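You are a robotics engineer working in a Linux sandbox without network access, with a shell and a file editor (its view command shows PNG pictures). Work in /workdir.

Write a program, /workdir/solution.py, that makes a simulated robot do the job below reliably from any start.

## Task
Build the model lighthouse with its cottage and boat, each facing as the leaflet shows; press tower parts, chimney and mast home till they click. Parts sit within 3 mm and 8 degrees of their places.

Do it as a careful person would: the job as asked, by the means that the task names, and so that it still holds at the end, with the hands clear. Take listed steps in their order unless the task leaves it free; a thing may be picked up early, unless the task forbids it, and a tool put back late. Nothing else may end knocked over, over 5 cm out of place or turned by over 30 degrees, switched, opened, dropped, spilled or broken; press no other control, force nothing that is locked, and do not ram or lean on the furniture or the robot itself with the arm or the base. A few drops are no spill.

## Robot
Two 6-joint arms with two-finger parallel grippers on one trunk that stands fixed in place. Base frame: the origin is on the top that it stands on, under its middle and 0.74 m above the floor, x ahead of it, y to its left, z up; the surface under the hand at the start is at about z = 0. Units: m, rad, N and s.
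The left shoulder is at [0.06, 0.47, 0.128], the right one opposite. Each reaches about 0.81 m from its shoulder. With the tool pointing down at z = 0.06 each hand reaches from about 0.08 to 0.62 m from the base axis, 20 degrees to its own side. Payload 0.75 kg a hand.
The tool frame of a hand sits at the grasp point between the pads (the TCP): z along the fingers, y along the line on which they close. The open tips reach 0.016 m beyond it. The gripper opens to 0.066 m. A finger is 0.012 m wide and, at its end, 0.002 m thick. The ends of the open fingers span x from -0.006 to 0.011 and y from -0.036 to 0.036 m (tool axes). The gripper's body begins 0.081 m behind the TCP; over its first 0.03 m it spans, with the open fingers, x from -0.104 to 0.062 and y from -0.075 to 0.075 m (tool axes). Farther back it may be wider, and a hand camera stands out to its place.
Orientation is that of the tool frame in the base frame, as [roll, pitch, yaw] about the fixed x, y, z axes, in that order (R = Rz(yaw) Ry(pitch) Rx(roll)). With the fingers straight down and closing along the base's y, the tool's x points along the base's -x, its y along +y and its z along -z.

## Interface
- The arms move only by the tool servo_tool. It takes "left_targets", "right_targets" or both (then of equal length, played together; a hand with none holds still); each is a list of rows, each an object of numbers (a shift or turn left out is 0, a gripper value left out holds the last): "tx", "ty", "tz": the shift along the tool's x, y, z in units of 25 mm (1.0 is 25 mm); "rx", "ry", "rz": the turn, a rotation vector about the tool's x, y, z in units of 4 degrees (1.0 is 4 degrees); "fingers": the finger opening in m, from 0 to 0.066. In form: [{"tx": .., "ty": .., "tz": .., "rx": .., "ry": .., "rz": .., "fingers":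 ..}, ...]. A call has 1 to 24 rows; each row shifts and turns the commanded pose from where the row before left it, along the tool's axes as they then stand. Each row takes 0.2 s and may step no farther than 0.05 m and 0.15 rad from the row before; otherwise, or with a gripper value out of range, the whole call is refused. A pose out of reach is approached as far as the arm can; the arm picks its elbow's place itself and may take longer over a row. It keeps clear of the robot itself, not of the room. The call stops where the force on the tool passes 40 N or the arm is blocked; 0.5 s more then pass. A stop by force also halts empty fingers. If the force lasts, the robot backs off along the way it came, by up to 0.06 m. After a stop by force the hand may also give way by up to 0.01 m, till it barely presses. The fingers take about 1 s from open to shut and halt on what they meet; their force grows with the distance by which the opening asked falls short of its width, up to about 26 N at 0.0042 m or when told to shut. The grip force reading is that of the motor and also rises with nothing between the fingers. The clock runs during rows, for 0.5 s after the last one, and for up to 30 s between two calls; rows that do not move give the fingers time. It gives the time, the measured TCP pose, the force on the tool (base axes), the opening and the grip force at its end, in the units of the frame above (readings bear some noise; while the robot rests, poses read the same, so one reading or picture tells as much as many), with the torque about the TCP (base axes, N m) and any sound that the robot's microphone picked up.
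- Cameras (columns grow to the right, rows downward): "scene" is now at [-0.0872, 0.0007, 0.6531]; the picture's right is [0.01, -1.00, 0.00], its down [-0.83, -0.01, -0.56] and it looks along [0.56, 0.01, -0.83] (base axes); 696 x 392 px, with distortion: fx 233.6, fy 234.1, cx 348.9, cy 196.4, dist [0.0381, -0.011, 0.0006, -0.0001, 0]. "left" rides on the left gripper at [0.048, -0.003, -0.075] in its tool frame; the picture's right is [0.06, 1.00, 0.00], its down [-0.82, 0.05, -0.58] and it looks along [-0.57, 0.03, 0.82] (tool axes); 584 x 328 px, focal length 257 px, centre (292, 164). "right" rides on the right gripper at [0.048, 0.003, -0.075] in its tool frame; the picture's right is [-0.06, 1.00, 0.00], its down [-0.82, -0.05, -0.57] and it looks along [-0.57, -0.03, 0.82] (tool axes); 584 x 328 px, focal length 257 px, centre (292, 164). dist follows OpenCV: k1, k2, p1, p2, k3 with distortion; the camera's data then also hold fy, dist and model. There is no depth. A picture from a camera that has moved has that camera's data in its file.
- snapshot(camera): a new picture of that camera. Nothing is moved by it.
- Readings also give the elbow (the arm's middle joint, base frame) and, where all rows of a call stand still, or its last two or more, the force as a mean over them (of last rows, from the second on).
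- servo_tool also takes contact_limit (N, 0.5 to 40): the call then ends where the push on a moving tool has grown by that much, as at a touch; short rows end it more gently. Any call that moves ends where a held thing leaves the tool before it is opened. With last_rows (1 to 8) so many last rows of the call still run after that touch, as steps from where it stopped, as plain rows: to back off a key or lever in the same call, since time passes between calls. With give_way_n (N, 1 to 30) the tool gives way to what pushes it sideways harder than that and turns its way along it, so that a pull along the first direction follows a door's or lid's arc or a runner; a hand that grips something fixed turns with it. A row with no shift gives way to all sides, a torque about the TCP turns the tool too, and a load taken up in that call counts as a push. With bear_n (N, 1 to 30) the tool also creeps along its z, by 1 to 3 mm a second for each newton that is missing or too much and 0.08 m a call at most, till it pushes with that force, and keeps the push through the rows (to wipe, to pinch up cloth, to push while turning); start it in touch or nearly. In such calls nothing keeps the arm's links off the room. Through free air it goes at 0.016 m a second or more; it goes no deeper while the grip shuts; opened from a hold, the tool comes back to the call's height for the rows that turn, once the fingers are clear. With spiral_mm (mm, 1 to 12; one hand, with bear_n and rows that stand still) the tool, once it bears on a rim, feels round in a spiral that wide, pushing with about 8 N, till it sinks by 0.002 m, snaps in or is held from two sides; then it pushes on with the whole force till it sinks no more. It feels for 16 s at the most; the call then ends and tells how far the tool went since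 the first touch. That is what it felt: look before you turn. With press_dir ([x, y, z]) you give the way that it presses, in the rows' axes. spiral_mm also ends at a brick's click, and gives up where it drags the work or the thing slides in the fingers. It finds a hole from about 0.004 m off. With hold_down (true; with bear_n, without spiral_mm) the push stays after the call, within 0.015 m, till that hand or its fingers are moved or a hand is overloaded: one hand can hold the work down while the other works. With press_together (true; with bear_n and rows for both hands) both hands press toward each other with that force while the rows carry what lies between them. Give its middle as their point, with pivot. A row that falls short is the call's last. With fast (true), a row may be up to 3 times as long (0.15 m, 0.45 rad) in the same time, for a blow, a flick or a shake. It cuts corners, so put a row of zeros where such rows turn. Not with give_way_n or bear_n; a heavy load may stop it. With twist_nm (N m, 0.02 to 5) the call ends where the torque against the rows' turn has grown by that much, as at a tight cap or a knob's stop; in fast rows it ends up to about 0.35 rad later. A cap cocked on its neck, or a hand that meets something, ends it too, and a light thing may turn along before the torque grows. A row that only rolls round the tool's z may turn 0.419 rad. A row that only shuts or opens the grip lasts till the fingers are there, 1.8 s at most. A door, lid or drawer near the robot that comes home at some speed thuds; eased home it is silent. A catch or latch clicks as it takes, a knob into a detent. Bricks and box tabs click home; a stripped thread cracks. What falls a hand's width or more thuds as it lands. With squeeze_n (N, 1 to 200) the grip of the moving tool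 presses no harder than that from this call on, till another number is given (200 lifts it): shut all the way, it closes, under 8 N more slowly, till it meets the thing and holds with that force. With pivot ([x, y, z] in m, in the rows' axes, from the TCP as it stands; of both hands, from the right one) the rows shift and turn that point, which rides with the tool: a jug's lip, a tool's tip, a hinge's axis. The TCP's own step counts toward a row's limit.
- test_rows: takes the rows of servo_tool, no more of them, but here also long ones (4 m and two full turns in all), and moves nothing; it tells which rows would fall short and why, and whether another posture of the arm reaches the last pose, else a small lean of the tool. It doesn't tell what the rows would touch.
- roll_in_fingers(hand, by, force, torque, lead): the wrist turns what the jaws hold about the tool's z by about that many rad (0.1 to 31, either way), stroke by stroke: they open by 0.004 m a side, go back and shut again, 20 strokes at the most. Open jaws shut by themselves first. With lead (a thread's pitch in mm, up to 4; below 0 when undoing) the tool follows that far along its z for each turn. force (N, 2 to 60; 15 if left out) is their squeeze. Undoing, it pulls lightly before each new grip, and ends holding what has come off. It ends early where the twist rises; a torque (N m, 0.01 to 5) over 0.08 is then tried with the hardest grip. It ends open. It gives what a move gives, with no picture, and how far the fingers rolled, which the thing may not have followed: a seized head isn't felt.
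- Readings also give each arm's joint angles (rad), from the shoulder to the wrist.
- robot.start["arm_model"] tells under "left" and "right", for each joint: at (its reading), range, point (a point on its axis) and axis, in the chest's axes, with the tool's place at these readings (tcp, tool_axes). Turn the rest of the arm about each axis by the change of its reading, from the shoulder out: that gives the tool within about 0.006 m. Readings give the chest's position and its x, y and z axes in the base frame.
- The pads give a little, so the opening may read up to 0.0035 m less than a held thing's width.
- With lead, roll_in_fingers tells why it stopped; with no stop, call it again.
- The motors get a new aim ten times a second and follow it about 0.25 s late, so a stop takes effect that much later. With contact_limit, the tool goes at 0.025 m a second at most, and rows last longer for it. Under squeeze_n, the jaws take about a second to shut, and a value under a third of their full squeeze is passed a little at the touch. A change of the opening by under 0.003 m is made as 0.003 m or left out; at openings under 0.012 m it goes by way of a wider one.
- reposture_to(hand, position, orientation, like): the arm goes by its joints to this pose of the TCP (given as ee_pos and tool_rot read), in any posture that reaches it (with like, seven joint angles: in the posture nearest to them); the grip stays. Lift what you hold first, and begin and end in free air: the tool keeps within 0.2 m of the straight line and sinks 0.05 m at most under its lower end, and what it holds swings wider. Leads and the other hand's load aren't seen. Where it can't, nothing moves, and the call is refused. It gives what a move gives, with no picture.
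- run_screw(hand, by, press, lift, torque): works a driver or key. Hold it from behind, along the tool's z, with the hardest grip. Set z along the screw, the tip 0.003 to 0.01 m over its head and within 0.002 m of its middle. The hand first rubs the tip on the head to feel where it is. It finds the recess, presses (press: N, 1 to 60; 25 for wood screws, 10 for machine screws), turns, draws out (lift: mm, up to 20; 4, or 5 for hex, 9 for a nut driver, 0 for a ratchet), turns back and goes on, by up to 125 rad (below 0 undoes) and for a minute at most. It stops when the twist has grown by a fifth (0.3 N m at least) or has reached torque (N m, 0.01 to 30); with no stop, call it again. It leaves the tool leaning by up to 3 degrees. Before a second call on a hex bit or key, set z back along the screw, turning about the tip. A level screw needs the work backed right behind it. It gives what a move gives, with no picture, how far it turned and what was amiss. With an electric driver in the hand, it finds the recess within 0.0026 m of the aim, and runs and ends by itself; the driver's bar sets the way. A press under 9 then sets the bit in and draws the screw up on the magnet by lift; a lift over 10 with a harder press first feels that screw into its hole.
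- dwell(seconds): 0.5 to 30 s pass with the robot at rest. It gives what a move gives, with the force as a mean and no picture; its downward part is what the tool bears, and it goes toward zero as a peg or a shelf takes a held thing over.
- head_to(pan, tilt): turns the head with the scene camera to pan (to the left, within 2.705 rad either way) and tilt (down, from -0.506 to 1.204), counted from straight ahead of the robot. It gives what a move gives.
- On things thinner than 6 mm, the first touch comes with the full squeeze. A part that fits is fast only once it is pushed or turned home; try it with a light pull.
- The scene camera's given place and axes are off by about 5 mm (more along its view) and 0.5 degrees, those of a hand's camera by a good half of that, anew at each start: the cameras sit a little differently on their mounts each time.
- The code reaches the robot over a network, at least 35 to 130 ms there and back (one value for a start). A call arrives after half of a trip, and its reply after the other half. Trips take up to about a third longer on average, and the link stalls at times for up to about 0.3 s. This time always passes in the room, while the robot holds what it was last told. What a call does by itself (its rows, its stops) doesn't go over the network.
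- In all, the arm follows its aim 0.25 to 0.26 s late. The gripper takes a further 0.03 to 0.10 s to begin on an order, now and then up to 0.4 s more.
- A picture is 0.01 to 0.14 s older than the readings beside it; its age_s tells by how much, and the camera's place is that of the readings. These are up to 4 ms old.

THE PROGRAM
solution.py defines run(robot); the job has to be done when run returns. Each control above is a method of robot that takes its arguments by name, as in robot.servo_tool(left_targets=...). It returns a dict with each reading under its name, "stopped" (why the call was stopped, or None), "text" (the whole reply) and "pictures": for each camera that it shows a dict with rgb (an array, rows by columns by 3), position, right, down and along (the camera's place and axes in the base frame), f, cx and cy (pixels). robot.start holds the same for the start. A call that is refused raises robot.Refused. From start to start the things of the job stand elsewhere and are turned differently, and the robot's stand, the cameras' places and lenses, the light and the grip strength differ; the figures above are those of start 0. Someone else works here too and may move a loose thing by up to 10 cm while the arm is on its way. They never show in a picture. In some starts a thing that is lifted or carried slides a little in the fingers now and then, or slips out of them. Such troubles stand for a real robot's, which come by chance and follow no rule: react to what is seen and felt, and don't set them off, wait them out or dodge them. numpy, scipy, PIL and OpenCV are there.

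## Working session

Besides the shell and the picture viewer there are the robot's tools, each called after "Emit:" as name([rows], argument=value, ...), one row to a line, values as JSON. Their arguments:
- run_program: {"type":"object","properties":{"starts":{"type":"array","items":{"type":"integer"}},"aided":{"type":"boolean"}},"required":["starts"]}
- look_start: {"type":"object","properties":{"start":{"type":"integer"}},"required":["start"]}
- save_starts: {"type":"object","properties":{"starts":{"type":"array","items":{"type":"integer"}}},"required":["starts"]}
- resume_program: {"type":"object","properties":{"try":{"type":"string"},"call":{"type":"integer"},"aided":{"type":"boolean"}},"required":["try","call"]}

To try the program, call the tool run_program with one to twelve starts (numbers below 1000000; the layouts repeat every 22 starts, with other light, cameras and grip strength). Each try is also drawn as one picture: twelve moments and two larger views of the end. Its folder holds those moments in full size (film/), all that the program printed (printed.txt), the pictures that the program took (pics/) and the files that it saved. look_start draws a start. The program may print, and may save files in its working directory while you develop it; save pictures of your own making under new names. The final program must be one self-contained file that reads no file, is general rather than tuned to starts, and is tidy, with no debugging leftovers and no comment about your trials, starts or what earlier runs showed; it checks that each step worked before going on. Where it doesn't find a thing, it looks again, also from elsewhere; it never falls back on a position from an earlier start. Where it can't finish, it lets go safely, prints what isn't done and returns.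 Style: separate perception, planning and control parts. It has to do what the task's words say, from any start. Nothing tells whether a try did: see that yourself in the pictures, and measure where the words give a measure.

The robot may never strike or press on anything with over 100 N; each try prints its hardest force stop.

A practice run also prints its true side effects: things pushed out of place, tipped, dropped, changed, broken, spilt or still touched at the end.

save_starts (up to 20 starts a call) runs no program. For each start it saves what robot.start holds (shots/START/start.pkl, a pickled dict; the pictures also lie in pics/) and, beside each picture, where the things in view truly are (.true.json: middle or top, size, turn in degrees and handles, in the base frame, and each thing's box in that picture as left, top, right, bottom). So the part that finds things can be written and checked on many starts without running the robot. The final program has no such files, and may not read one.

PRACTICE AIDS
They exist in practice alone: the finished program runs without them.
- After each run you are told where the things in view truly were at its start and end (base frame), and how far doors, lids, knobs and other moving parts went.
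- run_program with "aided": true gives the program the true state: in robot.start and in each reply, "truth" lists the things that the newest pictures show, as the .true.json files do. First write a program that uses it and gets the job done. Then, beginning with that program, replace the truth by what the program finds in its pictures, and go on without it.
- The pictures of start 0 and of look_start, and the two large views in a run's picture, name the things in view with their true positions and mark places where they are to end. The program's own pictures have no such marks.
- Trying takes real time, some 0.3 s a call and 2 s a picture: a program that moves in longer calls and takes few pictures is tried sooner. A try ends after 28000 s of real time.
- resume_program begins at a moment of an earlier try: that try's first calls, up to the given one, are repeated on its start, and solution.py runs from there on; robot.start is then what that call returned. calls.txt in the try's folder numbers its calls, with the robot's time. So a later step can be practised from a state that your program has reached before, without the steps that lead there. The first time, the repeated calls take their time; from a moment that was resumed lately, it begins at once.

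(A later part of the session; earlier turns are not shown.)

```bash
cd /workdir; cat src/50_belief.py src/55_world.py
```

```text
# ======================================================================================
# Perception: the joint estimate of arms, cameras and things
# ======================================================================================

class Belief:
    """A Kalman filter over small corrections to everything that is only roughly known."""

    def __init__(self):
        self.covariance = np.zeros((0, 0))
        self.owners = []

    def enrol(self, owner, covariance):
        """Gives an owner its slots in the state."""
        start = len(self.covariance)
        self.covariance = np.pad(self.covariance, (0, len(covariance)))
        self.owners.append(owner)
        owner.slots = slice(start, start + len(covariance))
        self.reset(owner.slots, covariance)

    def reset(self, slots, covariance):
        self.covariance[slots] = self.covariance[:, slots] = 0
        self.covariance[slots, slots] = covariance

    def locate(self, node):
        """The pose of a node in the base frame, and how it depends on the state."""
        pose, own = node.local()
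        matrix = np.zeros((6, len(self.covariance)))
        matrix[:, node.slots] = own
        if node.parent is None:
            return pose, matrix
        above, inherited = self.locate(node.parent)
        axes = above[:3, :3]
        return above @ pose, lever(axes @ pose[:3, 3]) @ inherited + np.kron(np.eye(2), axes) @ matrix

    def relative(self, node, other):
        """The pose of a node, and how its place relative to another depends on the state."""
        pose, matrix = self.locate(node)
        if other is not None:
            base, base_matrix = self.locate(other)
            matrix = matrix - lever(pose[:3, 3] - base[:3, 3]) @ base_matrix
        return pose, matrix

    def doubt(self, node, other=None):
        matrix = self.relative(node, other)[1]
        return matrix @ self.covariance @ matrix.T

    def absorb(self, matrix, prior, step, information):
        """Takes in a fit that moved a relative pose with this prior by step."""
        gain = np.linalg.solve(prior, matrix @ self.covariance).T
        shrink = prior - np.linalg.inv(np.linalg.inv(prior) + information)
        self.covariance = self.covariance - gain @ shrink @ gain.T
        self.covariance = (self.covariance + self.covariance.T) / 2
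        change = gain @ step
        for owner in self.owners:
            owner.correct(change[owner.slots])

    def measure(self, node, other, pose, information):
        """Takes in that a node has this pose, judged from the other node, in the ways that the information covers."""
        now, matrix = self.relative(node, other)
        prior = matrix @ self.covariance @ matrix.T + spread(0.02 * MM, 0.01 * DEG)
        step = np.linalg.solve(np.linalg.inv(prior) + information, information @ difference(pose, now))
        self.absorb(matrix, prior, step, information)

    def attach(self, node, parent, noise):
        """Hangs a node on another parent where it stands, adding noise given in the base frame."""
        pose, matrix = self.relative(node, parent)
        above = np.eye(4) if parent is None else self.locate(parent)[0]
        back = np.kron(np.eye(2), above[:3, :3].T)
        change = np.eye(len(self.covariance))
        change[node.slots] = back @ matrix
        self.covariance = change @ self.covariance @ change.T
        self.covariance[node.slots, node.slots] += back @ noise @ back.T
        node.parent, node.pose = parent, inverse(above) @ pose


class Node:
    """A rigid frame with a pose in its parent's frame, or in the base frame."""

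    def __init__(self, belief, pose, covariance, parent=None):
        self.pose, self.parent = pose, parent
        belief.enrol(self, covariance)

    def local(self):
        return self.pose, np.eye(6)

    def correct(self, change):
        self.pose = nudge(self.pose, change)

    def placed(self):
        return self.local()[0] if self.parent is None else self.parent.placed() @ self.pose


class Thing(Node):
    def __init__(self, belief, name, kind, pose, covariance):
        super().__init__(belief, pose, covariance)
        self.name, self.kind = name, kind
        self.lost = False        # it isn't where it was
        self.examined = False    # how it lies has been seen from close by
        self.faced = False       # it stood upright then, and it was clear which way it faces
        self.suspect = False     # it was left at its place, but not as it should be
        self.home = False        # it has been seen to sit in its place
        self.clarity = 1.0       # the quality of its last good fit
        self.faintest = POOR_FIT / (1 + kind.mesh.clear)    # a fit that is worse than this means that it isn't there

    def known(self):
        return not self.lost and (not isinstance(self.parent, Thing) or self.parent.known())

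    def middle(self):
        return apply(self.placed(), self.kind.mesh.middle)

    def upright(self):
        return self.placed()[2, 2] > 0.97


class Tool(Node):
    """Where an arm's tool truly is: its readings corrected by joint offsets, a shifted and tilted base,
    and a small local error that fades as the arm moves on."""

    PRIOR = np.diag(np.r_[np.array([1.5, 1.2, 1.5, 4.5, 3, 3]) * DEG, [7 * MM] * 3, [0.5 * DEG] * 2] ** 2)
    LOCAL = spread(0.6 * MM, 0.15 * DEG)

    def __init__(self, belief, side, joints):
        self.belief, self.side, self.joints, self.parent = belief, side, joints, None
        self.errors = np.zeros(17)
        belief.enrol(self, np.pad(self.PRIOR, (0, 6)) + np.pad(self.LOCAL, (11, 0)))

    def correct(self, change):
        self.errors = self.errors + change

    def base(self):
        return nudge(frame(SHOULDER[self.side]), np.r_[self.errors[6:11], 0]) @ frame(-SHOULDER[self.side])

    def links_at(self, joints):
        base = self.base()
        upper, fore, tool = (base @ link for link in links(self.side, joints + self.errors[:6]))
        return upper, fore, frame(tool[..., :3, 3] + self.errors[11:14], cv2.Rodrigues(self.errors[14:])[0] @ tool[..., :3, :3])

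    def at(self, joints):
        return self.links_at(joints)[2]

    def joints_for(self, pose):
        """The joint readings at which the tool truly has this pose."""
        pose = frame(pose[..., :3, 3] - self.errors[11:14], cv2.Rodrigues(-self.errors[14:])[0] @ pose[..., :3, :3])
        return backward(self.side, inverse(self.base()) @ pose) - self.errors[:6]

    def local(self):
        pose = self.at(self.joints)
        return pose, np.c_[jacobian(self.side, self.joints + self.errors[:6]),
                           lever(pose[:3, 3] - SHOULDER[self.side])[:, :5], np.eye(6)]

    def note(self, joints):
        """Takes a new reading."""
        kept = np.exp(-norm((joints - self.joints) * (1, 1, 1, 0.4, 0.6, 0.3)) / 0.4)
        slots, covariance = slice(self.slots.stop - 6, self.slots.stop), self.belief.covariance
        self.joints = joints
        self.errors[11:] *= kept
        covariance[slots] *= kept
        covariance[:, slots] *= kept
        covariance[slots, slots] += (1 - kept ** 2) * self.LOCAL
# ======================================================================================
# Perception: the world
# ======================================================================================

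def reading(reply, side):
    return frame(reply[side + "_ee_pos"], Rotation.from_euler("xyz", reply[side + "_tool_rot"]).as_matrix())


def joints_in(reply, side):
    """The joint angles; the pose is read more finely than the joints are."""
    coarse, fine = np.delete(reply[side + "_joint angles"], 2), backward(side, reading(reply, side))
    return fine if np.abs(fine - coarse).max() < 0.03 else coarse


@dataclass(eq=False)
class Shot:
    """A hand camera's picture with the state of its arm."""
    view: View
    side: str
    joints: np.ndarray
    qualities: dict = field(default_factory=dict)    # of the fit of each thing
    absent: list = field(default_factory=list)       # the things that should show plainly, but don't

    def sight(self, target):
        return unit(target - self.view.pose[:3, 3])


class Ground:
    """A map of the table: how far each place is from its edge, and from clutter that lies on it."""

    CELL, CLUTTER_TOP = 0.005, 0.15

    def __init__(self):
        self.low = WORKSPACE[0] - WORKSPACE[1] - 0.2
        self.shape = np.rint(2 * (WORKSPACE[1] + 0.2) / self.CELL).astype(int)
        self.inland, self.room = np.ones(self.shape), np.ones(self.shape)

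    def survey(self, view, things, middle):
        """Maps the table that has these things on it and reaches to the middle."""
        places = np.pad(np.moveaxis(np.indices(self.shape), 0, -1) * self.CELL + self.low, ((0, 0), (0, 0), (0, 1)))
        pixels = view.pixels(places)
        seen = view.lookup(view.usable, pixels)
        known = seen & view.lookup(view.cover([apply(thing.placed(), thing.kind.mesh.hull) for thing in things], 2), pixels)
        oddness = norm((view.lookup(view.tones(), pixels) - PALETTE["table"][:3]) / (0.12, 0.16, 1))
        bare = opened(seen & (oddness < 1.15), 3)
        regions = cv2.connectedComponents((bare | known).astype("u1"))[1]
        low = view.lookup(view.cover([apply(thing.placed(), thing.kind.mesh.hull) for thing in things if thing.kind.mesh.high[2] < 0.02]), pixels)
        cells = np.argwhere((regions == regions[self.cells(middle[None])]) & (bare | low))
        table = cv2.fillConvexPoly(np.zeros(self.shape, "u1"), cv2.convexHull(cells[:, ::-1].astype("i4")), 1)
        self.inland = cv2.distanceTransform(table, cv2.DIST_L2, 5) * self.CELL
        own = (np.min([norm(places - SHOULDER[side]) for side in SIDES], 0) < 0.24) | (places[..., 0] < 0.15)
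        clutter = opened((self.inland > 0) & seen & (oddness > 2.5) & ~known & ~own, 13)
        clutter |= np.abs(places[..., 1]) > WORKSPACE[1, 1] + 0.12
        self.room = np.minimum(cv2.distanceTransform((~clutter).astype("u1"), cv2.DIST_L2, 5) * self.CELL, 1)

    def cells(self, points):
        return tuple(np.clip(np.rint((points[:, :2] - self.low) / self.CELL).astype(int), 0, self.shape - 1).T)

    def distance(self, points):
        """How far points are from the table and the clutter on it."""
        return np.minimum(points[:, 2], np.hypot(self.room[self.cells(points)], np.maximum(points[:, 2] - self.CLUTTER_TOP, 0)))

    def firm(self, points, margin):
        return self.inland[self.cells(points)] > margin

    def far_edge(self):
        return np.flatnonzero(self.inland.any(1))[-1] * self.CELL + self.low[0]


def opened(mask, width):
    """The parts of a mask that are at least so many cells wide."""
    return cv2.morphologyEx(mask.astype("u1"), cv2.MORPH_OPEN, cv2.getStructuringElement(cv2.MORPH_ELLIPSE, (width, width))) > 0


class World:
    """What is known about the things on the table, the arms and their cameras."""

    def __init__(self, start):
        self.belief, self.things, self.ground = Belief(), {}, Ground()
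        self.tools = {side: Tool(self.belief, side, joints_in(start, side)) for side in SIDES}
        self.openings = {side: start[side + "_opening"] for side in SIDES}
        self.clicks = 0        # the joints that have snapped home and not popped out
        self.pops = 0          # the joints that have popped out since all were last shut
        self.mounts = {side: inverse(reading(start, side)) @ View(start["pictures"][side]).pose for side in SIDES}
        self.cameras = {side: Node(self.belief, self.mounts[side], MOUNT_DOUBT, self.tools[side]) for side in SIDES}

    def put(self, name, kind, pose, covariance, beside=None):
        """Enters a thing, or gives a known one a fresh place. The covariance may be relative to another node."""
        if name not in self.things:
            self.things[name] = Thing(self.belief, name, kind, pose, covariance)
        thing = self.things[name]
        thing.pose, thing.parent, thing.lost = pose if beside is None else inverse(beside.placed()) @ pose, beside, False
        self.belief.reset(thing.slots, np.zeros((6, 6)))
        self.belief.attach(thing, None, covariance)
        return thing

    def loosen(self, thing, noise):
        """Allows for a thing having shifted by so much (base frame)."""
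        self.belief.attach(thing, thing.parent, noise)

    def hear(self, reply):
        sounds = reply.get("heard") or ""
        self.clicks += sounds.count("snap") - sounds.count("pop")
        self.pops += sounds.count("pop")
        return reply

    def fitted(self):
        return [self.things[kind.name] for kind in PARTS if kind.name in self.things and self.things[kind.name].home]

    def undone(self, *more):
        """How many joints of the fitted pieces, and of any more, have yet to click."""
        return sum(thing.kind.clicks for thing in {*more, *self.fitted()}) - self.clicks

    def clicked(self, thing):
        return thing.kind.clicks and self.undone(thing) <= 0

    def present(self):
        return [thing for thing in self.things.values() if thing.known()]

    def knows(self, name):
        return name in self.things and self.things[name].known()

    def held(self, side):
        return [thing for thing in self.present() if thing.parent is self.tools[side]]

    def covered(self, thing):
        return any(other.parent is thing for other in self.present())

    def near(self, place, reach):
        """The things within reach of a place, nearest first."""
        distances = {thing: norm(thing.middle() - place) - thing.kind.mesh.radius for thing in self.present()}
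        return sorted((thing for thing in distances if distances[thing] < reach), key=distances.get)

    def seat(self, kind):
        """Where a piece belongs."""
        return self.things[kind.on].placed() @ frame(np.array(kind.seat) * MM)

    def own_seat(self, thing):
        """Of the poses in which a piece sits in its place, the one nearest to how it is turned now."""
        kind = thing.kind
        seats = self.seat(kind) @ frame(rotation=turn(2, np.arange(0, 360, 1 if kind.round else 360 / kind.fold) * DEG))
        if kind.reversible:
            seats = np.r_[seats, seats @ frame(2 * kind.mesh.middle, turn(1, np.pi))]
        return seats[(seats[:, :3, :3] * thing.placed()[:3, :3]).sum((1, 2)).argmax()]

    def misfit(self, thing):
        """How far the lower end of a piece is from its place, and how far the piece is tilted and turned."""
        place, seat = self.seat(thing.kind)[:3, 3], self.own_seat(thing)
        return np.r_[apply(thing.placed() @ inverse(seat), place) - place, difference(thing.placed(), seat)[3:]]

    def sits(self, thing, height=2.6 * MM, tilt=6 * DEG):
        """Whether a piece is on its peg, no more than so high over its place and so much tilted."""
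        miss = self.misfit(thing)
        return norm(miss[:2]) < 2.8 * MM and miss[2] < height and norm(miss[3:5]) < tilt and abs(miss[5]) < 7.5 * DEG

    def on_peg(self, thing):
        return self.sits(thing, (thing.kind.depth - 2) * MM) or self.sits(thing, (thing.kind.depth - 4) * MM, 16 * DEG)

    def reseat(self, thing, height, covariance):
        """Supposes a piece to be at a height over its place."""
        support = self.things[thing.kind.on]
        thing.pose, thing.parent = inverse(support.placed()) @ shifted(self.own_seat(thing), UP * height), support
        thing.lost = False
        self.belief.reset(thing.slots, covariance)

    def floor(self, points):
        """The height of the table, tray or island under points."""
        heights = np.zeros(len(points))
        for thing in self.present():
            for pose, half, _ in thing.kind.solids if thing.kind.name in ("tray", "island") else ():
                inside = (np.abs(apply(inverse(thing.placed() @ pose), points)[:, :2]) < half[:2]).all(1)
                heights = np.maximum(heights, (pose[2, 3] + half[2]) * inside * (half[:2].min() > 0.02))
        return heights

    def bodies(self, without=None):
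        return [(thing.kind.mesh, thing.placed()) for thing in self.present() if thing is not without]

    def take(self, picture, side):
        """Makes a shot of a hand camera's picture, with the fingers masked."""
        view, tool = View(picture), self.tools[side]
        joints = backward(side, view.pose @ inverse(self.mounts[side]))
        if np.abs(joints - tool.joints).max() < 0.05:
            tool.note(joints)
        view.pose = self.cameras[side].placed()
        view.usable &= ~view.cover([apply(tool.placed(), cloud) for cloud in finger_hulls(self.openings[side])], 2)
        return Shot(view, side, tool.joints)

    def views(self, shots):
        """The views of shots, placed by what is now known about the arms."""
        for shot in shots:
            shot.view.pose = self.tools[shot.side].at(shot.joints) @ self.cameras[shot.side].pose
        return [shot.view for shot in shots]

    def match(self, view, camera, thing, slack=0):
        """Fits a thing in a view. Gives None if it is out of sight."""
        pose, matrix = self.belief.relative(thing, camera)
        bodies = [(thing.kind.mesh, pose)] + self.bodies(thing)
        outline = view.outline(bodies)
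        length = 0 if outline is None else len(outline.points) * outline.gap
        if length < 30 or (length < 150 and outline.share < 0.2):
            return None
        held = thing.parent is camera.parent    # the looks at a held piece share their errors, and the hand shades it
        prior = matrix @ self.belief.covariance @ matrix.T + (1 + 2 * held) * view.bias(thing.kind.mesh, pose, outline) + slack
        fit = register(view, bodies, prior, outline)
        if fit is None:
            return None
        colours = 1 if held else colour_match(view, [(thing.kind.mesh, fit.pose)] + bodies[1:]) / 0.45
        found = Match(matrix, prior, difference(fit.pose, pose), fit.information,
                      fit.quality * np.clip(colours, 0.6 * thing.kind.mesh.pale, 1), outline.share)
        if surprise(found.step, prior) > 30:
            found.quality = 0.0
        return found

    def sight(self, shot, thing, slack=None):
        """Fits a thing in a shot and learns from it; slack is how far it may have been shifted since it was last seen.

        Gives the quality of the fit, or None if the thing is out of sight.
        """
        view, camera = shot.view, self.cameras[shot.side]
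        view.pose = camera.placed()
        found = self.match(view, camera, thing)
        if found is None:
            return None
        freer = None if slack is None else self.match(view, camera, thing, slack)
        if freer and surprise(freer.step, found.prior) > 14:
            steady = thing.parent is camera.parent and found.quality > thing.clarity - 0.06
            lead = 0.2 if steady and surprise(freer.step - found.step, found.prior) > 14 else -0.03
            if freer.quality > max(found.quality + lead, GOOD_FIT):
                self.loosen(thing, slack)
                found = self.match(view, camera, thing) or found
        if found.quality > GOOD_FIT:
            self.belief.absorb(found.matrix, found.prior, found.step, found.information)
            view.pose, thing.clarity = camera.placed(), found.quality
        shot.qualities[thing.name] = found.quality
        if found.quality < thing.faintest and found.share > 0.45:
            shot.absent.append(thing)
        return found.quality


@dataclass
class Match:
    matrix: np.ndarray          # how the thing's pose, judged from the camera, depends on the state
    prior: np.ndarray
    step: np.ndarray            # from the expected pose to the one that fits
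    information: np.ndarray
    quality: float
    share: float                # how much of the thing's edges is in sight


MOUNT_DOUBT = spread(1.6 * MM, 0.25 * DEG)
```

```bash
cd /workdir; cat src/58_search.py src/60_room.py
```

```text
# ======================================================================================
# Perception: finding things whose place isn't known
# ======================================================================================

@dataclass(eq=False)
class Guess:
    kind: Kind
    pose: np.ndarray
    score: float
    level: bool = True    # it lies on level ground

    def doubt(self, shift, angle):
        return resting_doubt(self.kind, self.pose, shift, angle) if self.level else spread(shift + MM, angle)


def resting_doubt(kind, pose, shift, angle):
    """The covariance of a pose on level ground."""
    spins = kind.round and abs(pose[2, 2]) > 0.99
    return spread((shift, shift, 0.4 * MM), (0.15 * DEG, 0.15 * DEG, 0.1 * DEG if spins else angle))


def orientations(kind, rest, step):
    """A resting pose turned all round, with the piece's middle over the origin."""
    rest = shifted(rest, -apply(rest, kind.mesh.middle) * (1, 1, 0))
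    upright = abs(rest[2, 2]) > 0.99
    angles = [0] if kind.round and upright else np.arange(0, 360 / (kind.fold if upright else 1 + kind.reversible), step)
    return frame(rotation=turn(2, np.array(angles) * DEG)) @ rest


def sampled(view, mask, seen, materials):
    """For points in a camera's frame: how much they look like the materials, and how much that counts."""
    index = np.clip(np.rint(view.project(seen)), 0, view.size - 1).astype(int)
    weight = mask[index[..., 1], index[..., 0]] / np.maximum(norm(seen), 0.2) ** 2
    return view.likeness()[materials, index[..., 1], index[..., 0]], weight


def paint_scores(views, masks, mesh, pose, places):
    """How well the colours agree with a body in this pose, shifted to each of the places."""
    points, normals, paint = mesh.scatter(60)
    points, normals = apply(pose, points), normals @ pose[:3, :3].T
    total, weight = np.zeros(len(places)), np.full(len(places), 8.0)
    for view, mask in zip(views, masks):
        seen = apply(inverse(view.pose), places)[:, None] + points @ view.pose[:3, :3]
        likeness, shown = sampled(view, mask, seen, paint)
        shown *= np.maximum(-(unit(seen) * (normals @ view.pose[:3, :3])).sum(-1), 0)
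        total += (shown * likeness).sum(1)
        weight += shown.sum(1)
    return total / weight


def blob_scores(views, masks, mesh, middles):
    """How much a small body's main colours show at these points, and how much around them."""
    main = np.flatnonzero(np.bincount(mesh.paint, mesh.areas) > 0.2 * mesh.areas.sum())
    ring = turn(2, np.arange(6) * 60 * DEG)[:, 0] * (1.2 * mesh.radius + 3 * MM)
    totals, weights = np.zeros((2, len(middles))), np.ones((2, len(middles)))
    for view, mask in zip(views, masks):
        seen = apply(inverse(view.pose), middles)
        likeness, shown = sampled(view, mask, seen, main[:, None])
        totals[0] += likeness.max(0) * shown
        weights[0] += shown
        some = np.flatnonzero(shown)
        likeness, shown = sampled(view, mask, seen[some, None] + ring, main[:, None, None])
        totals[1, some] += (likeness.max(0) * shown).sum(1)
        weights[1, some] += shown.sum(1)
    return totals / weights


def colour_peaks(world, views, masks, kind, poses, allowed, count):
    """The places on the ground where the colours suit a piece best, each as a score and the poses that suit it."""
    mesh, small = kind.mesh, not kind.large
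    places = ground_grid(np.clip(mesh.radius / 8, 2.5 * MM, 20 * MM))
    places = places[allowed(places)]
    around = np.zeros(len(places))
    if small:
        places[:, 2] = world.floor(places)
        within, around = blob_scores(views, masks, mesh, places + apply(poses[0], mesh.middle))
        order = np.argsort(around - within)[:1200]
        order = order[within[order] - around[order] > 0.1]
        places, around = places[order], around[order]
    if not len(places):
        return []
    scores, peaks = np.array([paint_scores(views, masks, mesh, pose, places) for pose in poses]) - 0.7 * around, []
    while len(peaks) < count and scores.max() > 0.15:
        near = norm(places - places[scores.max(0).argmax()]) < 0.8 * mesh.radius + 5 * MM
        local = np.where(near, scores, 0)
        best = [index for index in np.argsort(-local.max(1))[:8 if small else None] if local[index].max() > 0.75 * local.max()]
        peaks.append((local.max(), [shifted(poses[index], places[local[index].argmax()]) for index in best]))
        scores[:, near] = 0
    return peaks


def appraise(world, views, kind, poses, level):
    """Fits a piece from rough poses at one place, and judges it by edges and colours in all views."""
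    others, mesh = world.bodies(), kind.mesh
    outlines = [(view, view.outline([(mesh, poses[0])] + others)) for view in views]
    weights = {view: outline.share ** 2 * np.sqrt(len(outline.points) * outline.gap)
               for view, outline in outlines if outline is not None and outline.share > 0.25}
    ranked = sorted(weights, key=weights.get, reverse=True)[:3]
    guesses = [Guess(kind, pose, 0.0, level) for pose in poses]
    for rank, view in enumerate(ranked):
        for guess in guesses:
            bodies = [(mesh, guess.pose)] + others
            outline = view.outline(bodies)
            doubt = guess.doubt(3 * MM, 3 * DEG) if rank else guess.doubt(3 * MM + mesh.radius / 10, 9 * DEG)
            fit = None if outline is None else register(view, bodies, doubt, outline)
            if fit is not None:
                merit = fit.quality * np.sqrt(colour_match(view, [(mesh, fit.pose)] + others))
                guess.score += merit * weights[view] / sum(weights[view] for view in ranked)
                guess.pose = guess.pose if rank else fit.pose
        guesses = sorted(guesses, key=lambda guess: -guess.score)[:3]
    return guesses[0]


def guess_places(world, views, kind, resting, allowed, count=3, level=True):
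    """The best few explanations of the views by a piece in one of these resting poses."""
    grounds = ("tray", "island") if kind.on and kind.name in world.things else ("tray",)
    known = [apply(thing.placed(), thing.kind.mesh.hull) for thing in world.present() if thing.kind.name not in grounds]
    masks = [view.usable & ~view.cover(known) for view in views]
    peaks = [peak for rest in resting for peak in colour_peaks(world, views, masks, kind, orientations(kind, rest, 20), allowed, count)]
    guesses = [appraise(world, views, kind, poses, level) for _, poses in sorted(peaks, key=lambda peak: -peak[0])[:14]]
    if kind.large:    # a fit across a large thing can agree with two or three of its sides
        variants = [frame((x, y, 0), turn(2, angle)) for x in (0, -0.025, 0.025) for y in (0, -0.025, 0.025) for angle in (0, np.pi / 2)]
        guesses = [appraise(world, views, kind, [guess.pose @ variant], level) for guess in guesses for variant in variants]
    return sorted(guesses, key=lambda guess: -guess.score)


def footprint(kind, pose):
    return cv2.convexHull(apply(pose, kind.mesh.hull)[:, :2].astype("f4") / MM)


def taken(world, kind, pose):
    """Whether a known thing of a piece's own sort stands on the ground that the piece would take up."""
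    own = footprint(kind, pose)
    others = [footprint(thing.kind, thing.placed()) for thing in world.present()
              if thing.parent is None and (thing.kind.large if kind.large else thing.kind.on)]
    return any(cv2.intersectConvexConvex(own, other)[0] > (0.06 if kind.large else 0.3) * min(cv2.contourArea(own), cv2.contourArea(other))
               for other in others)


def first_rests(kind):
    """How a piece is laid out at first: upright, and one that tips easily also on its side."""
    return [shifted(rests(kind)[0], UP * 3 * MM * (kind.stand == "holder"))] + rests(kind)[1:] * (kind.name == "chimney")


def nearest_rest(kind, pose):
    """The resting pose that has the same side down as this pose."""
    return max(rests(kind), key=lambda rest: -abs(rest[2, 2] - pose[2, 2]) if kind.round else rest[2, :3] @ pose[2, :3])


def grounded(world, kind, pose):
    """The pose nearest to this one in which a piece rests on the ground."""
    spins = turn(2, np.arange(0, 360, 2 if kind.lathed else 360 // kind.fold) * DEG)
    ups = np.vstack([rest[2, :3] @ spins * (1, 1, sign) for rest in rests(kind) for sign in (1, -1)[:1 + kind.reversible]])
    rotation = Rotation.align_vectors(UP, pose[:3, :3] @ ups[(ups @ pose[2, :3]).argmax()])[0].as_matrix() @ pose[:3, :3]
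    middle = apply(pose, kind.mesh.middle)
    height = world.floor(middle[None])[0] - (kind.mesh.hull @ rotation[2]).min()
    return frame(np.r_[(middle - rotation @ kind.mesh.middle)[:2], height], rotation)


def enter(world, guess):
    return world.put(guess.kind.name, guess.kind, guess.pose, guess.doubt(2 * MM, 5 * DEG), world.things["island"])


def identify(world, views, resting, allowed, thresholds):
    """Enters the missing pieces that the views show, the clearest first. Gives them with their scores."""
    scores = {}
    for least in thresholds:
        guesses = [guess for kind in PARTS if not world.knows(kind.name)
                   for guess in guess_places(world, views, kind, resting(kind), lambda places: allowed(kind, places))]
        for guess in sorted(guesses, key=lambda guess: -guess.score):
            if guess.score > least and not world.knows(guess.kind.name) and not taken(world, guess.kind, guess.pose):
                thing = world.things.get(guess.kind.name)
                if thing is not None and norm(thing.middle() - apply(guess.pose, guess.kind.mesh.middle)) < 0.01:
                    thing.faintest *= 0.6    # it had only been overlooked
                scores[enter(world, guess)] = guess.score
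    return scores


def recognise(world, views, thing, place):
    """Settles from close views how a piece lies at a place, trying the likely ways first. It is lost if it isn't there."""
    kind, thing.lost = thing.kind, True
    ways = [(first_rests(kind), True, -0.02), (rests(kind), True, 0.04), (tumbles(kind), False, 0.05)]
    best = appraise(world, views, kind, [grounded(world, kind, thing.placed())], True)
    for resting, level, lead in ways if len(views) > 1 else ways[:1]:
        guesses = guess_places(world, views, kind, resting, lambda places: norm((places - place)[:, :2]) < 0.03, 2, level)
        if guesses and guesses[0].score > best.score + lead:
            best = guesses[0]
        if best.score > 0.68:
            break
    if best.score > (0.38 if best.level else 0.44):
        enter(world, best)
    return best.score


def reconsider(world, views, thing):
    """Tries whether the views are better explained by a piece that stands askew at its place."""
    kind, seat, lost, thing.lost = thing.kind, world.own_seat(thing), thing.lost, True
    steps = [np.r_[UP * height * MM, turn(2, azimuth * DEG)[:, 0] * 18 * DEG]
             for height in (kind.depth / 2, kind.depth) for azimuth in range(0, 360, 45)]
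    askew = appraise(world, views, kind, [nudge(seat, step) for step in steps], False)
    if askew.score > max(appraise(world, views, kind, [thing.placed()], True).score + 0.08, 0.4):
        world.reseat(thing, 0, spread(1.5 * MM, 3 * DEG))
        thing.pose, lost = inverse(thing.parent.placed()) @ askew.pose, False
    thing.lost = lost


def facings(world, views, thing):
    """The poses in which a piece shows much the same outline, and how well the colours in the views suit each."""
    kind, pose, others = thing.kind, thing.placed(), world.bodies(thing)
    poses = pose @ frame(rotation=turn(2, np.arange(kind.facings) * 2 * np.pi / kind.facings))
    scores = np.zeros(len(poses))
    for view in views:
        grids = [interior(view, [(kind.mesh, pose)] + others, 800) for pose in poses[[0, len(poses) // 2]]]
        pixels = np.vstack([grid[0] for grid in grids])
        if len(pixels) > 20:
            odds = np.array([likelihood(view.lookup(view.tones(), pixels), material) for material in range(len(MATERIALS))])
            odds[0] = odds[:3].max(0)
            odds = np.log(odds / odds[[0, *np.unique(kind.mesh.paint)]].max(0) + 0.02)
            paints = np.array([view.cast([(kind.mesh, pose)], pixels)[2] for pose in poses])
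            scores += odds[paints, np.arange(len(pixels))].sum(1) * grids[0][2] / 2
    return poses, scores - scores.max()
# ======================================================================================
# Planning: what is in the way
# ======================================================================================

FAR = 0.04    # wider gaps aren't told apart
LEEWAY = np.array([0.1, 0.07, 0.1, 0.2, 0.08, 0.2])    # plans keep so far from the limits of the joints if they can

# Balls that fill the links of an arm: x, y, z and radius
UPPER_BALLS = np.array([(0, 0, z, 28) for z in (100, 140, 180, 220, 255)] + [(0, 0, 290, 48), (60, 0, 300, 56)]) * MM
FORE_BALLS = np.array([(0, 0, 55, 45), (0, 0, 105, 34), (0, 0, 150, 34), (0, 0, 200, 38), (0, 0, 250, 38), (0, 0, 300, 42)]) * MM
HAND_BALLS = np.array([(0, 0, -165, 40), (0, 0, -130, 40), (-82, 0, -115, 32), (-50, 0, -122, 30)] + [
    (x, y * side, z, radius) for x, y, z, radius in ((46, 9, -90, 20), (0, 22, -105, 32), (0, 57, -98, 26))
    for side in (1, -1)]) * MM
FINGER_BALLS = np.array([(2.5 + x * side, y, z, radius) for side in (1, -1) for x, y, z, radius in (
    (5, 1, 15, 1), (5, 2.3, 9, 2.5), (5.7, 5, 0, 4), (6, 5.5, -12, 6), (7, 8, -27, 9), (8, 11, -45, 12), (8, 14, -65, 16),
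    (8, 10, -10, 3.5), (9.5, 14, -20, 4.5), (11, 18, -31, 5.5), (12.5, 22, -43, 6.5))]) * MM


def hand_balls(opening):
    finger = FINGER_BALLS + (0, opening / 2, 0, 0)
    return np.vstack([HAND_BALLS, finger, finger * (1, -1, 1, 1)])


@lru_cache
def piece_balls(kind):
    points = kind.mesh.scatter(50)[0]
    return np.c_[points, np.full(len(points), 0.15 * kind.mesh.radius)]


def carried(pose, balls):
    centres = apply(pose, balls[:, :3])
    return np.concatenate([centres, np.broadcast_to(balls[:, 3:], centres.shape[:-1] + (1,))], -1)


def arm_balls(tool, joints, hand):
    """The balls of an arm at these joint readings; hand are those that ride with the tool."""
    return np.concatenate([carried(link, balls) for link, balls in zip(tool.links_at(joints), (UPPER_BALLS, FORE_BALLS, hand))], -2)


def arm_solids(tool):
    upper, fore, hand = tool.links_at(tool.joints)
    return [block(70, 90, 0, 335, pose=upper), block(84, 100, -45, 340, radius=40, pose=fore),
            block(170, 150, -170, -70, (-20, 0), 40, hand), block(40, 100, -70, 18, pose=hand)]


class Room:
    """Everything that one arm has to keep clear of."""

    def __init__(self, world, without=(), arm=None):
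        self.ground, self.groups = world.ground, []
        for thing in world.present():
            if thing not in without:
                self.add([(thing.placed() @ pose, half, radius) for pose, half, radius in thing.kind.solids])
        for shoulder in SHOULDER.values():
            self.add([drum(110, 0, 90, shoulder[:2] / MM)])
        self.add([block(400, 500, 0, 900, (-180, 0))])
        if arm is not None:
            self.add(arm_solids(world.tools[arm]))

    def add(self, solids):
        middles = np.array([pose[:3, 3] for pose, _, _ in solids])
        extents = np.array([np.abs(pose[:3, :3]) @ half for pose, half, _ in solids])
        self.groups.append(((middles - extents).min(0), (middles + extents).max(0),
                            [(inverse(pose), half, radius) for pose, half, radius in solids]))

    def gaps(self, balls):
        """How far each ball is from the nearest obstacle."""
        points, radii = balls[..., :3].reshape(-1, 3), balls[..., 3].ravel()
        distances = np.minimum(self.ground.distance(points), FAR + radii)
        lows, highs = points.T - distances, points.T + distances
        for low, high, solids in self.groups:
            near = np.flatnonzero(((highs > low[:, None]) & (lows < high[:, None])).all(0))
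            for to_solid, half, radius in solids if len(near) else ():
                outside = np.abs(apply(to_solid, points[near])) - half
                beside = norm(np.maximum(outside[:, :2] + radius, 0)) - radius
                distances[near] = np.minimum(distances[near], np.hypot(np.maximum(beside, 0), np.maximum(outside[:, 2], 0)))
        return (distances - radii).reshape(balls.shape[:-1])


def riding_balls(world, side):
    """The balls of a hand as it is now, and of what it holds."""
    held = [carried(thing.pose, piece_balls(thing.kind)) for thing in world.held(side)]
    return np.vstack([hand_balls(world.openings[side]), *held])


def shortfall(value, wanted, span):
    return (np.maximum(wanted - value, 0) / span) ** 2


def strain(joints):
    """How awkward a posture is; infinite where it is beyond the limits."""
    cost = (shortfall(joints[..., 2], 0.95, 0.3) + shortfall(joints[..., 4], 0.65, 0.25) + shortfall(-joints[..., 4], -1.7, 0.3)
            + 0.15 * joints[..., 3] ** 2 + 0.05 * joints[..., 5] ** 2
            + shortfall(np.minimum(joints - LOWEST, HIGHEST - joints), LEEWAY, LEEWAY / 5).sum(-1))
    return np.where(within_range(joints), cost, np.inf)


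# ======================================================================================
# Planning: paths
# ======================================================================================

TRAVEL = np.array([0.5, 0.5, 0.4, 0.2, 0.2, 0.1])    # about so far the hand moves with each radian of a joint


def between(start, end, step=0.012):
    return np.linspace(start, end, int(np.abs(end - start) @ TRAVEL / step) + 2)


def plan_path(world, side, goal, margin=0.02):
    """Joint angles to go through to reach the goal. The margin is kept except close to both ends."""
    tool, room, hand = world.tools[side], Room(world, world.held(side), OTHER[side]), riding_balls(world, side)
    ends = arm_balls(tool, np.array([tool.joints, goal]), hand)
    end_gaps = room.gaps(ends)

    def free(path):
        balls = arm_balls(tool, path, hand)
        needed = (end_gaps[:, None] + 0.25 * norm(balls[..., :3] - ends[:, None, :, :3])).min(0)
        return (room.gaps(balls) > np.minimum(needed, margin) - 2 * MM).all(1)

    if free(between(tool.joints, goal)).all():
        return [goal]
    random = np.random.default_rng(0)
    for scatter in (0.5, 1, 2):
        nodes = tool.joints + np.clip(random.uniform(-0.3, 1.3, (150, 1)), 0, 1) * (goal - tool.joints)
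        nodes += scatter * random.random((150, 1)) * random.normal((0, -0.6, 0.2, 0, 0, 0), (0.25, 0.4, 0.5, 0.3, 0.4, 0.2), (150, 6))
        nodes = np.vstack([tool.joints, goal, nodes[within_range(nodes) & free(nodes)][:70]])
        lengths, checked = norm((nodes[:, None] - nodes) * TRAVEL) + 0.03, set()
        for _ in range(400):
            total, next_node = dijkstra(lengths, indices=1, return_predecessors=True)
            if np.isinf(total[0]):
                break
            route = [0]
            while route[-1] != 1:
                route.append(next_node[route[-1]])
            for a, b in zip(route, route[1:]):
                if (a, b) not in checked and not free(between(nodes[a], nodes[b])).all():
                    lengths[a, b] = lengths[b, a] = np.inf
                    break
                checked.add((a, b))
            else:
                return list(nodes[route[1:]])
    if margin > 0.008:
        return plan_path(world, side, goal, margin / 2)
    raise Trouble(f"there is no free path for the {side} arm")


# ======================================================================================
# Planning: viewpoints
# ======================================================================================

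CLEAR_RAY = np.array([-0.42, 0, 0.907])    # in the tool frame: along it the hand's camera looks out between open fingertips


def plan_view(world, sides, target, distance, merit, margin=0.025):
    """The arm and the joint angles for a look at a target; merit rates lines of sight. None if there is no way."""
    azimuths, leans = np.meshgrid(np.arange(0, 360, 15) * DEG, np.arange(-40, 56, 7.5) * DEG)
    rotations = np.tile(leaning(azimuths.ravel(), leans.ravel()), (3, 1, 1))
    scales = np.repeat([1, 1.25, 1.6], azimuths.size)
    sights = rotations @ CLEAR_RAY
    eyes = target - sights * (distance * scales)[:, None]
    best = (np.inf, None)
    for side in sides:
        tool, room = world.tools[side], Room(world, world.held(side), OTHER[side] if world.held(OTHER[side]) else None)
        joints = tool.joints_for(frame(eyes - rotations @ world.mounts[side][:3, 3], rotations))
        cost = 0.3 * strain(joints) + 2 * (scales - 1) - merit(sights) + 0.5 * norm((joints - tool.joints) * TRAVEL)
        fit = np.flatnonzero(np.isfinite(cost))
        if len(fit):
            clear = room.gaps(arm_balls(tool, joints[fit], riding_balls(world, side))).min(1) > margin
            line = np.linspace(eyes[fit], target - sights[fit] * 0.06, 16, axis=1)
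            hidden = room.gaps(np.pad(line, ((0, 0), (0, 0), (0, 1)), constant_values=0.008)).min(1) < 0
            cost = np.where(clear, cost[fit] + 3 * hidden, np.inf)
            if cost.min() < best[0]:
                best = (cost.min(), (side, joints[fit[cost.argmin()]]))
    return best[1]
```

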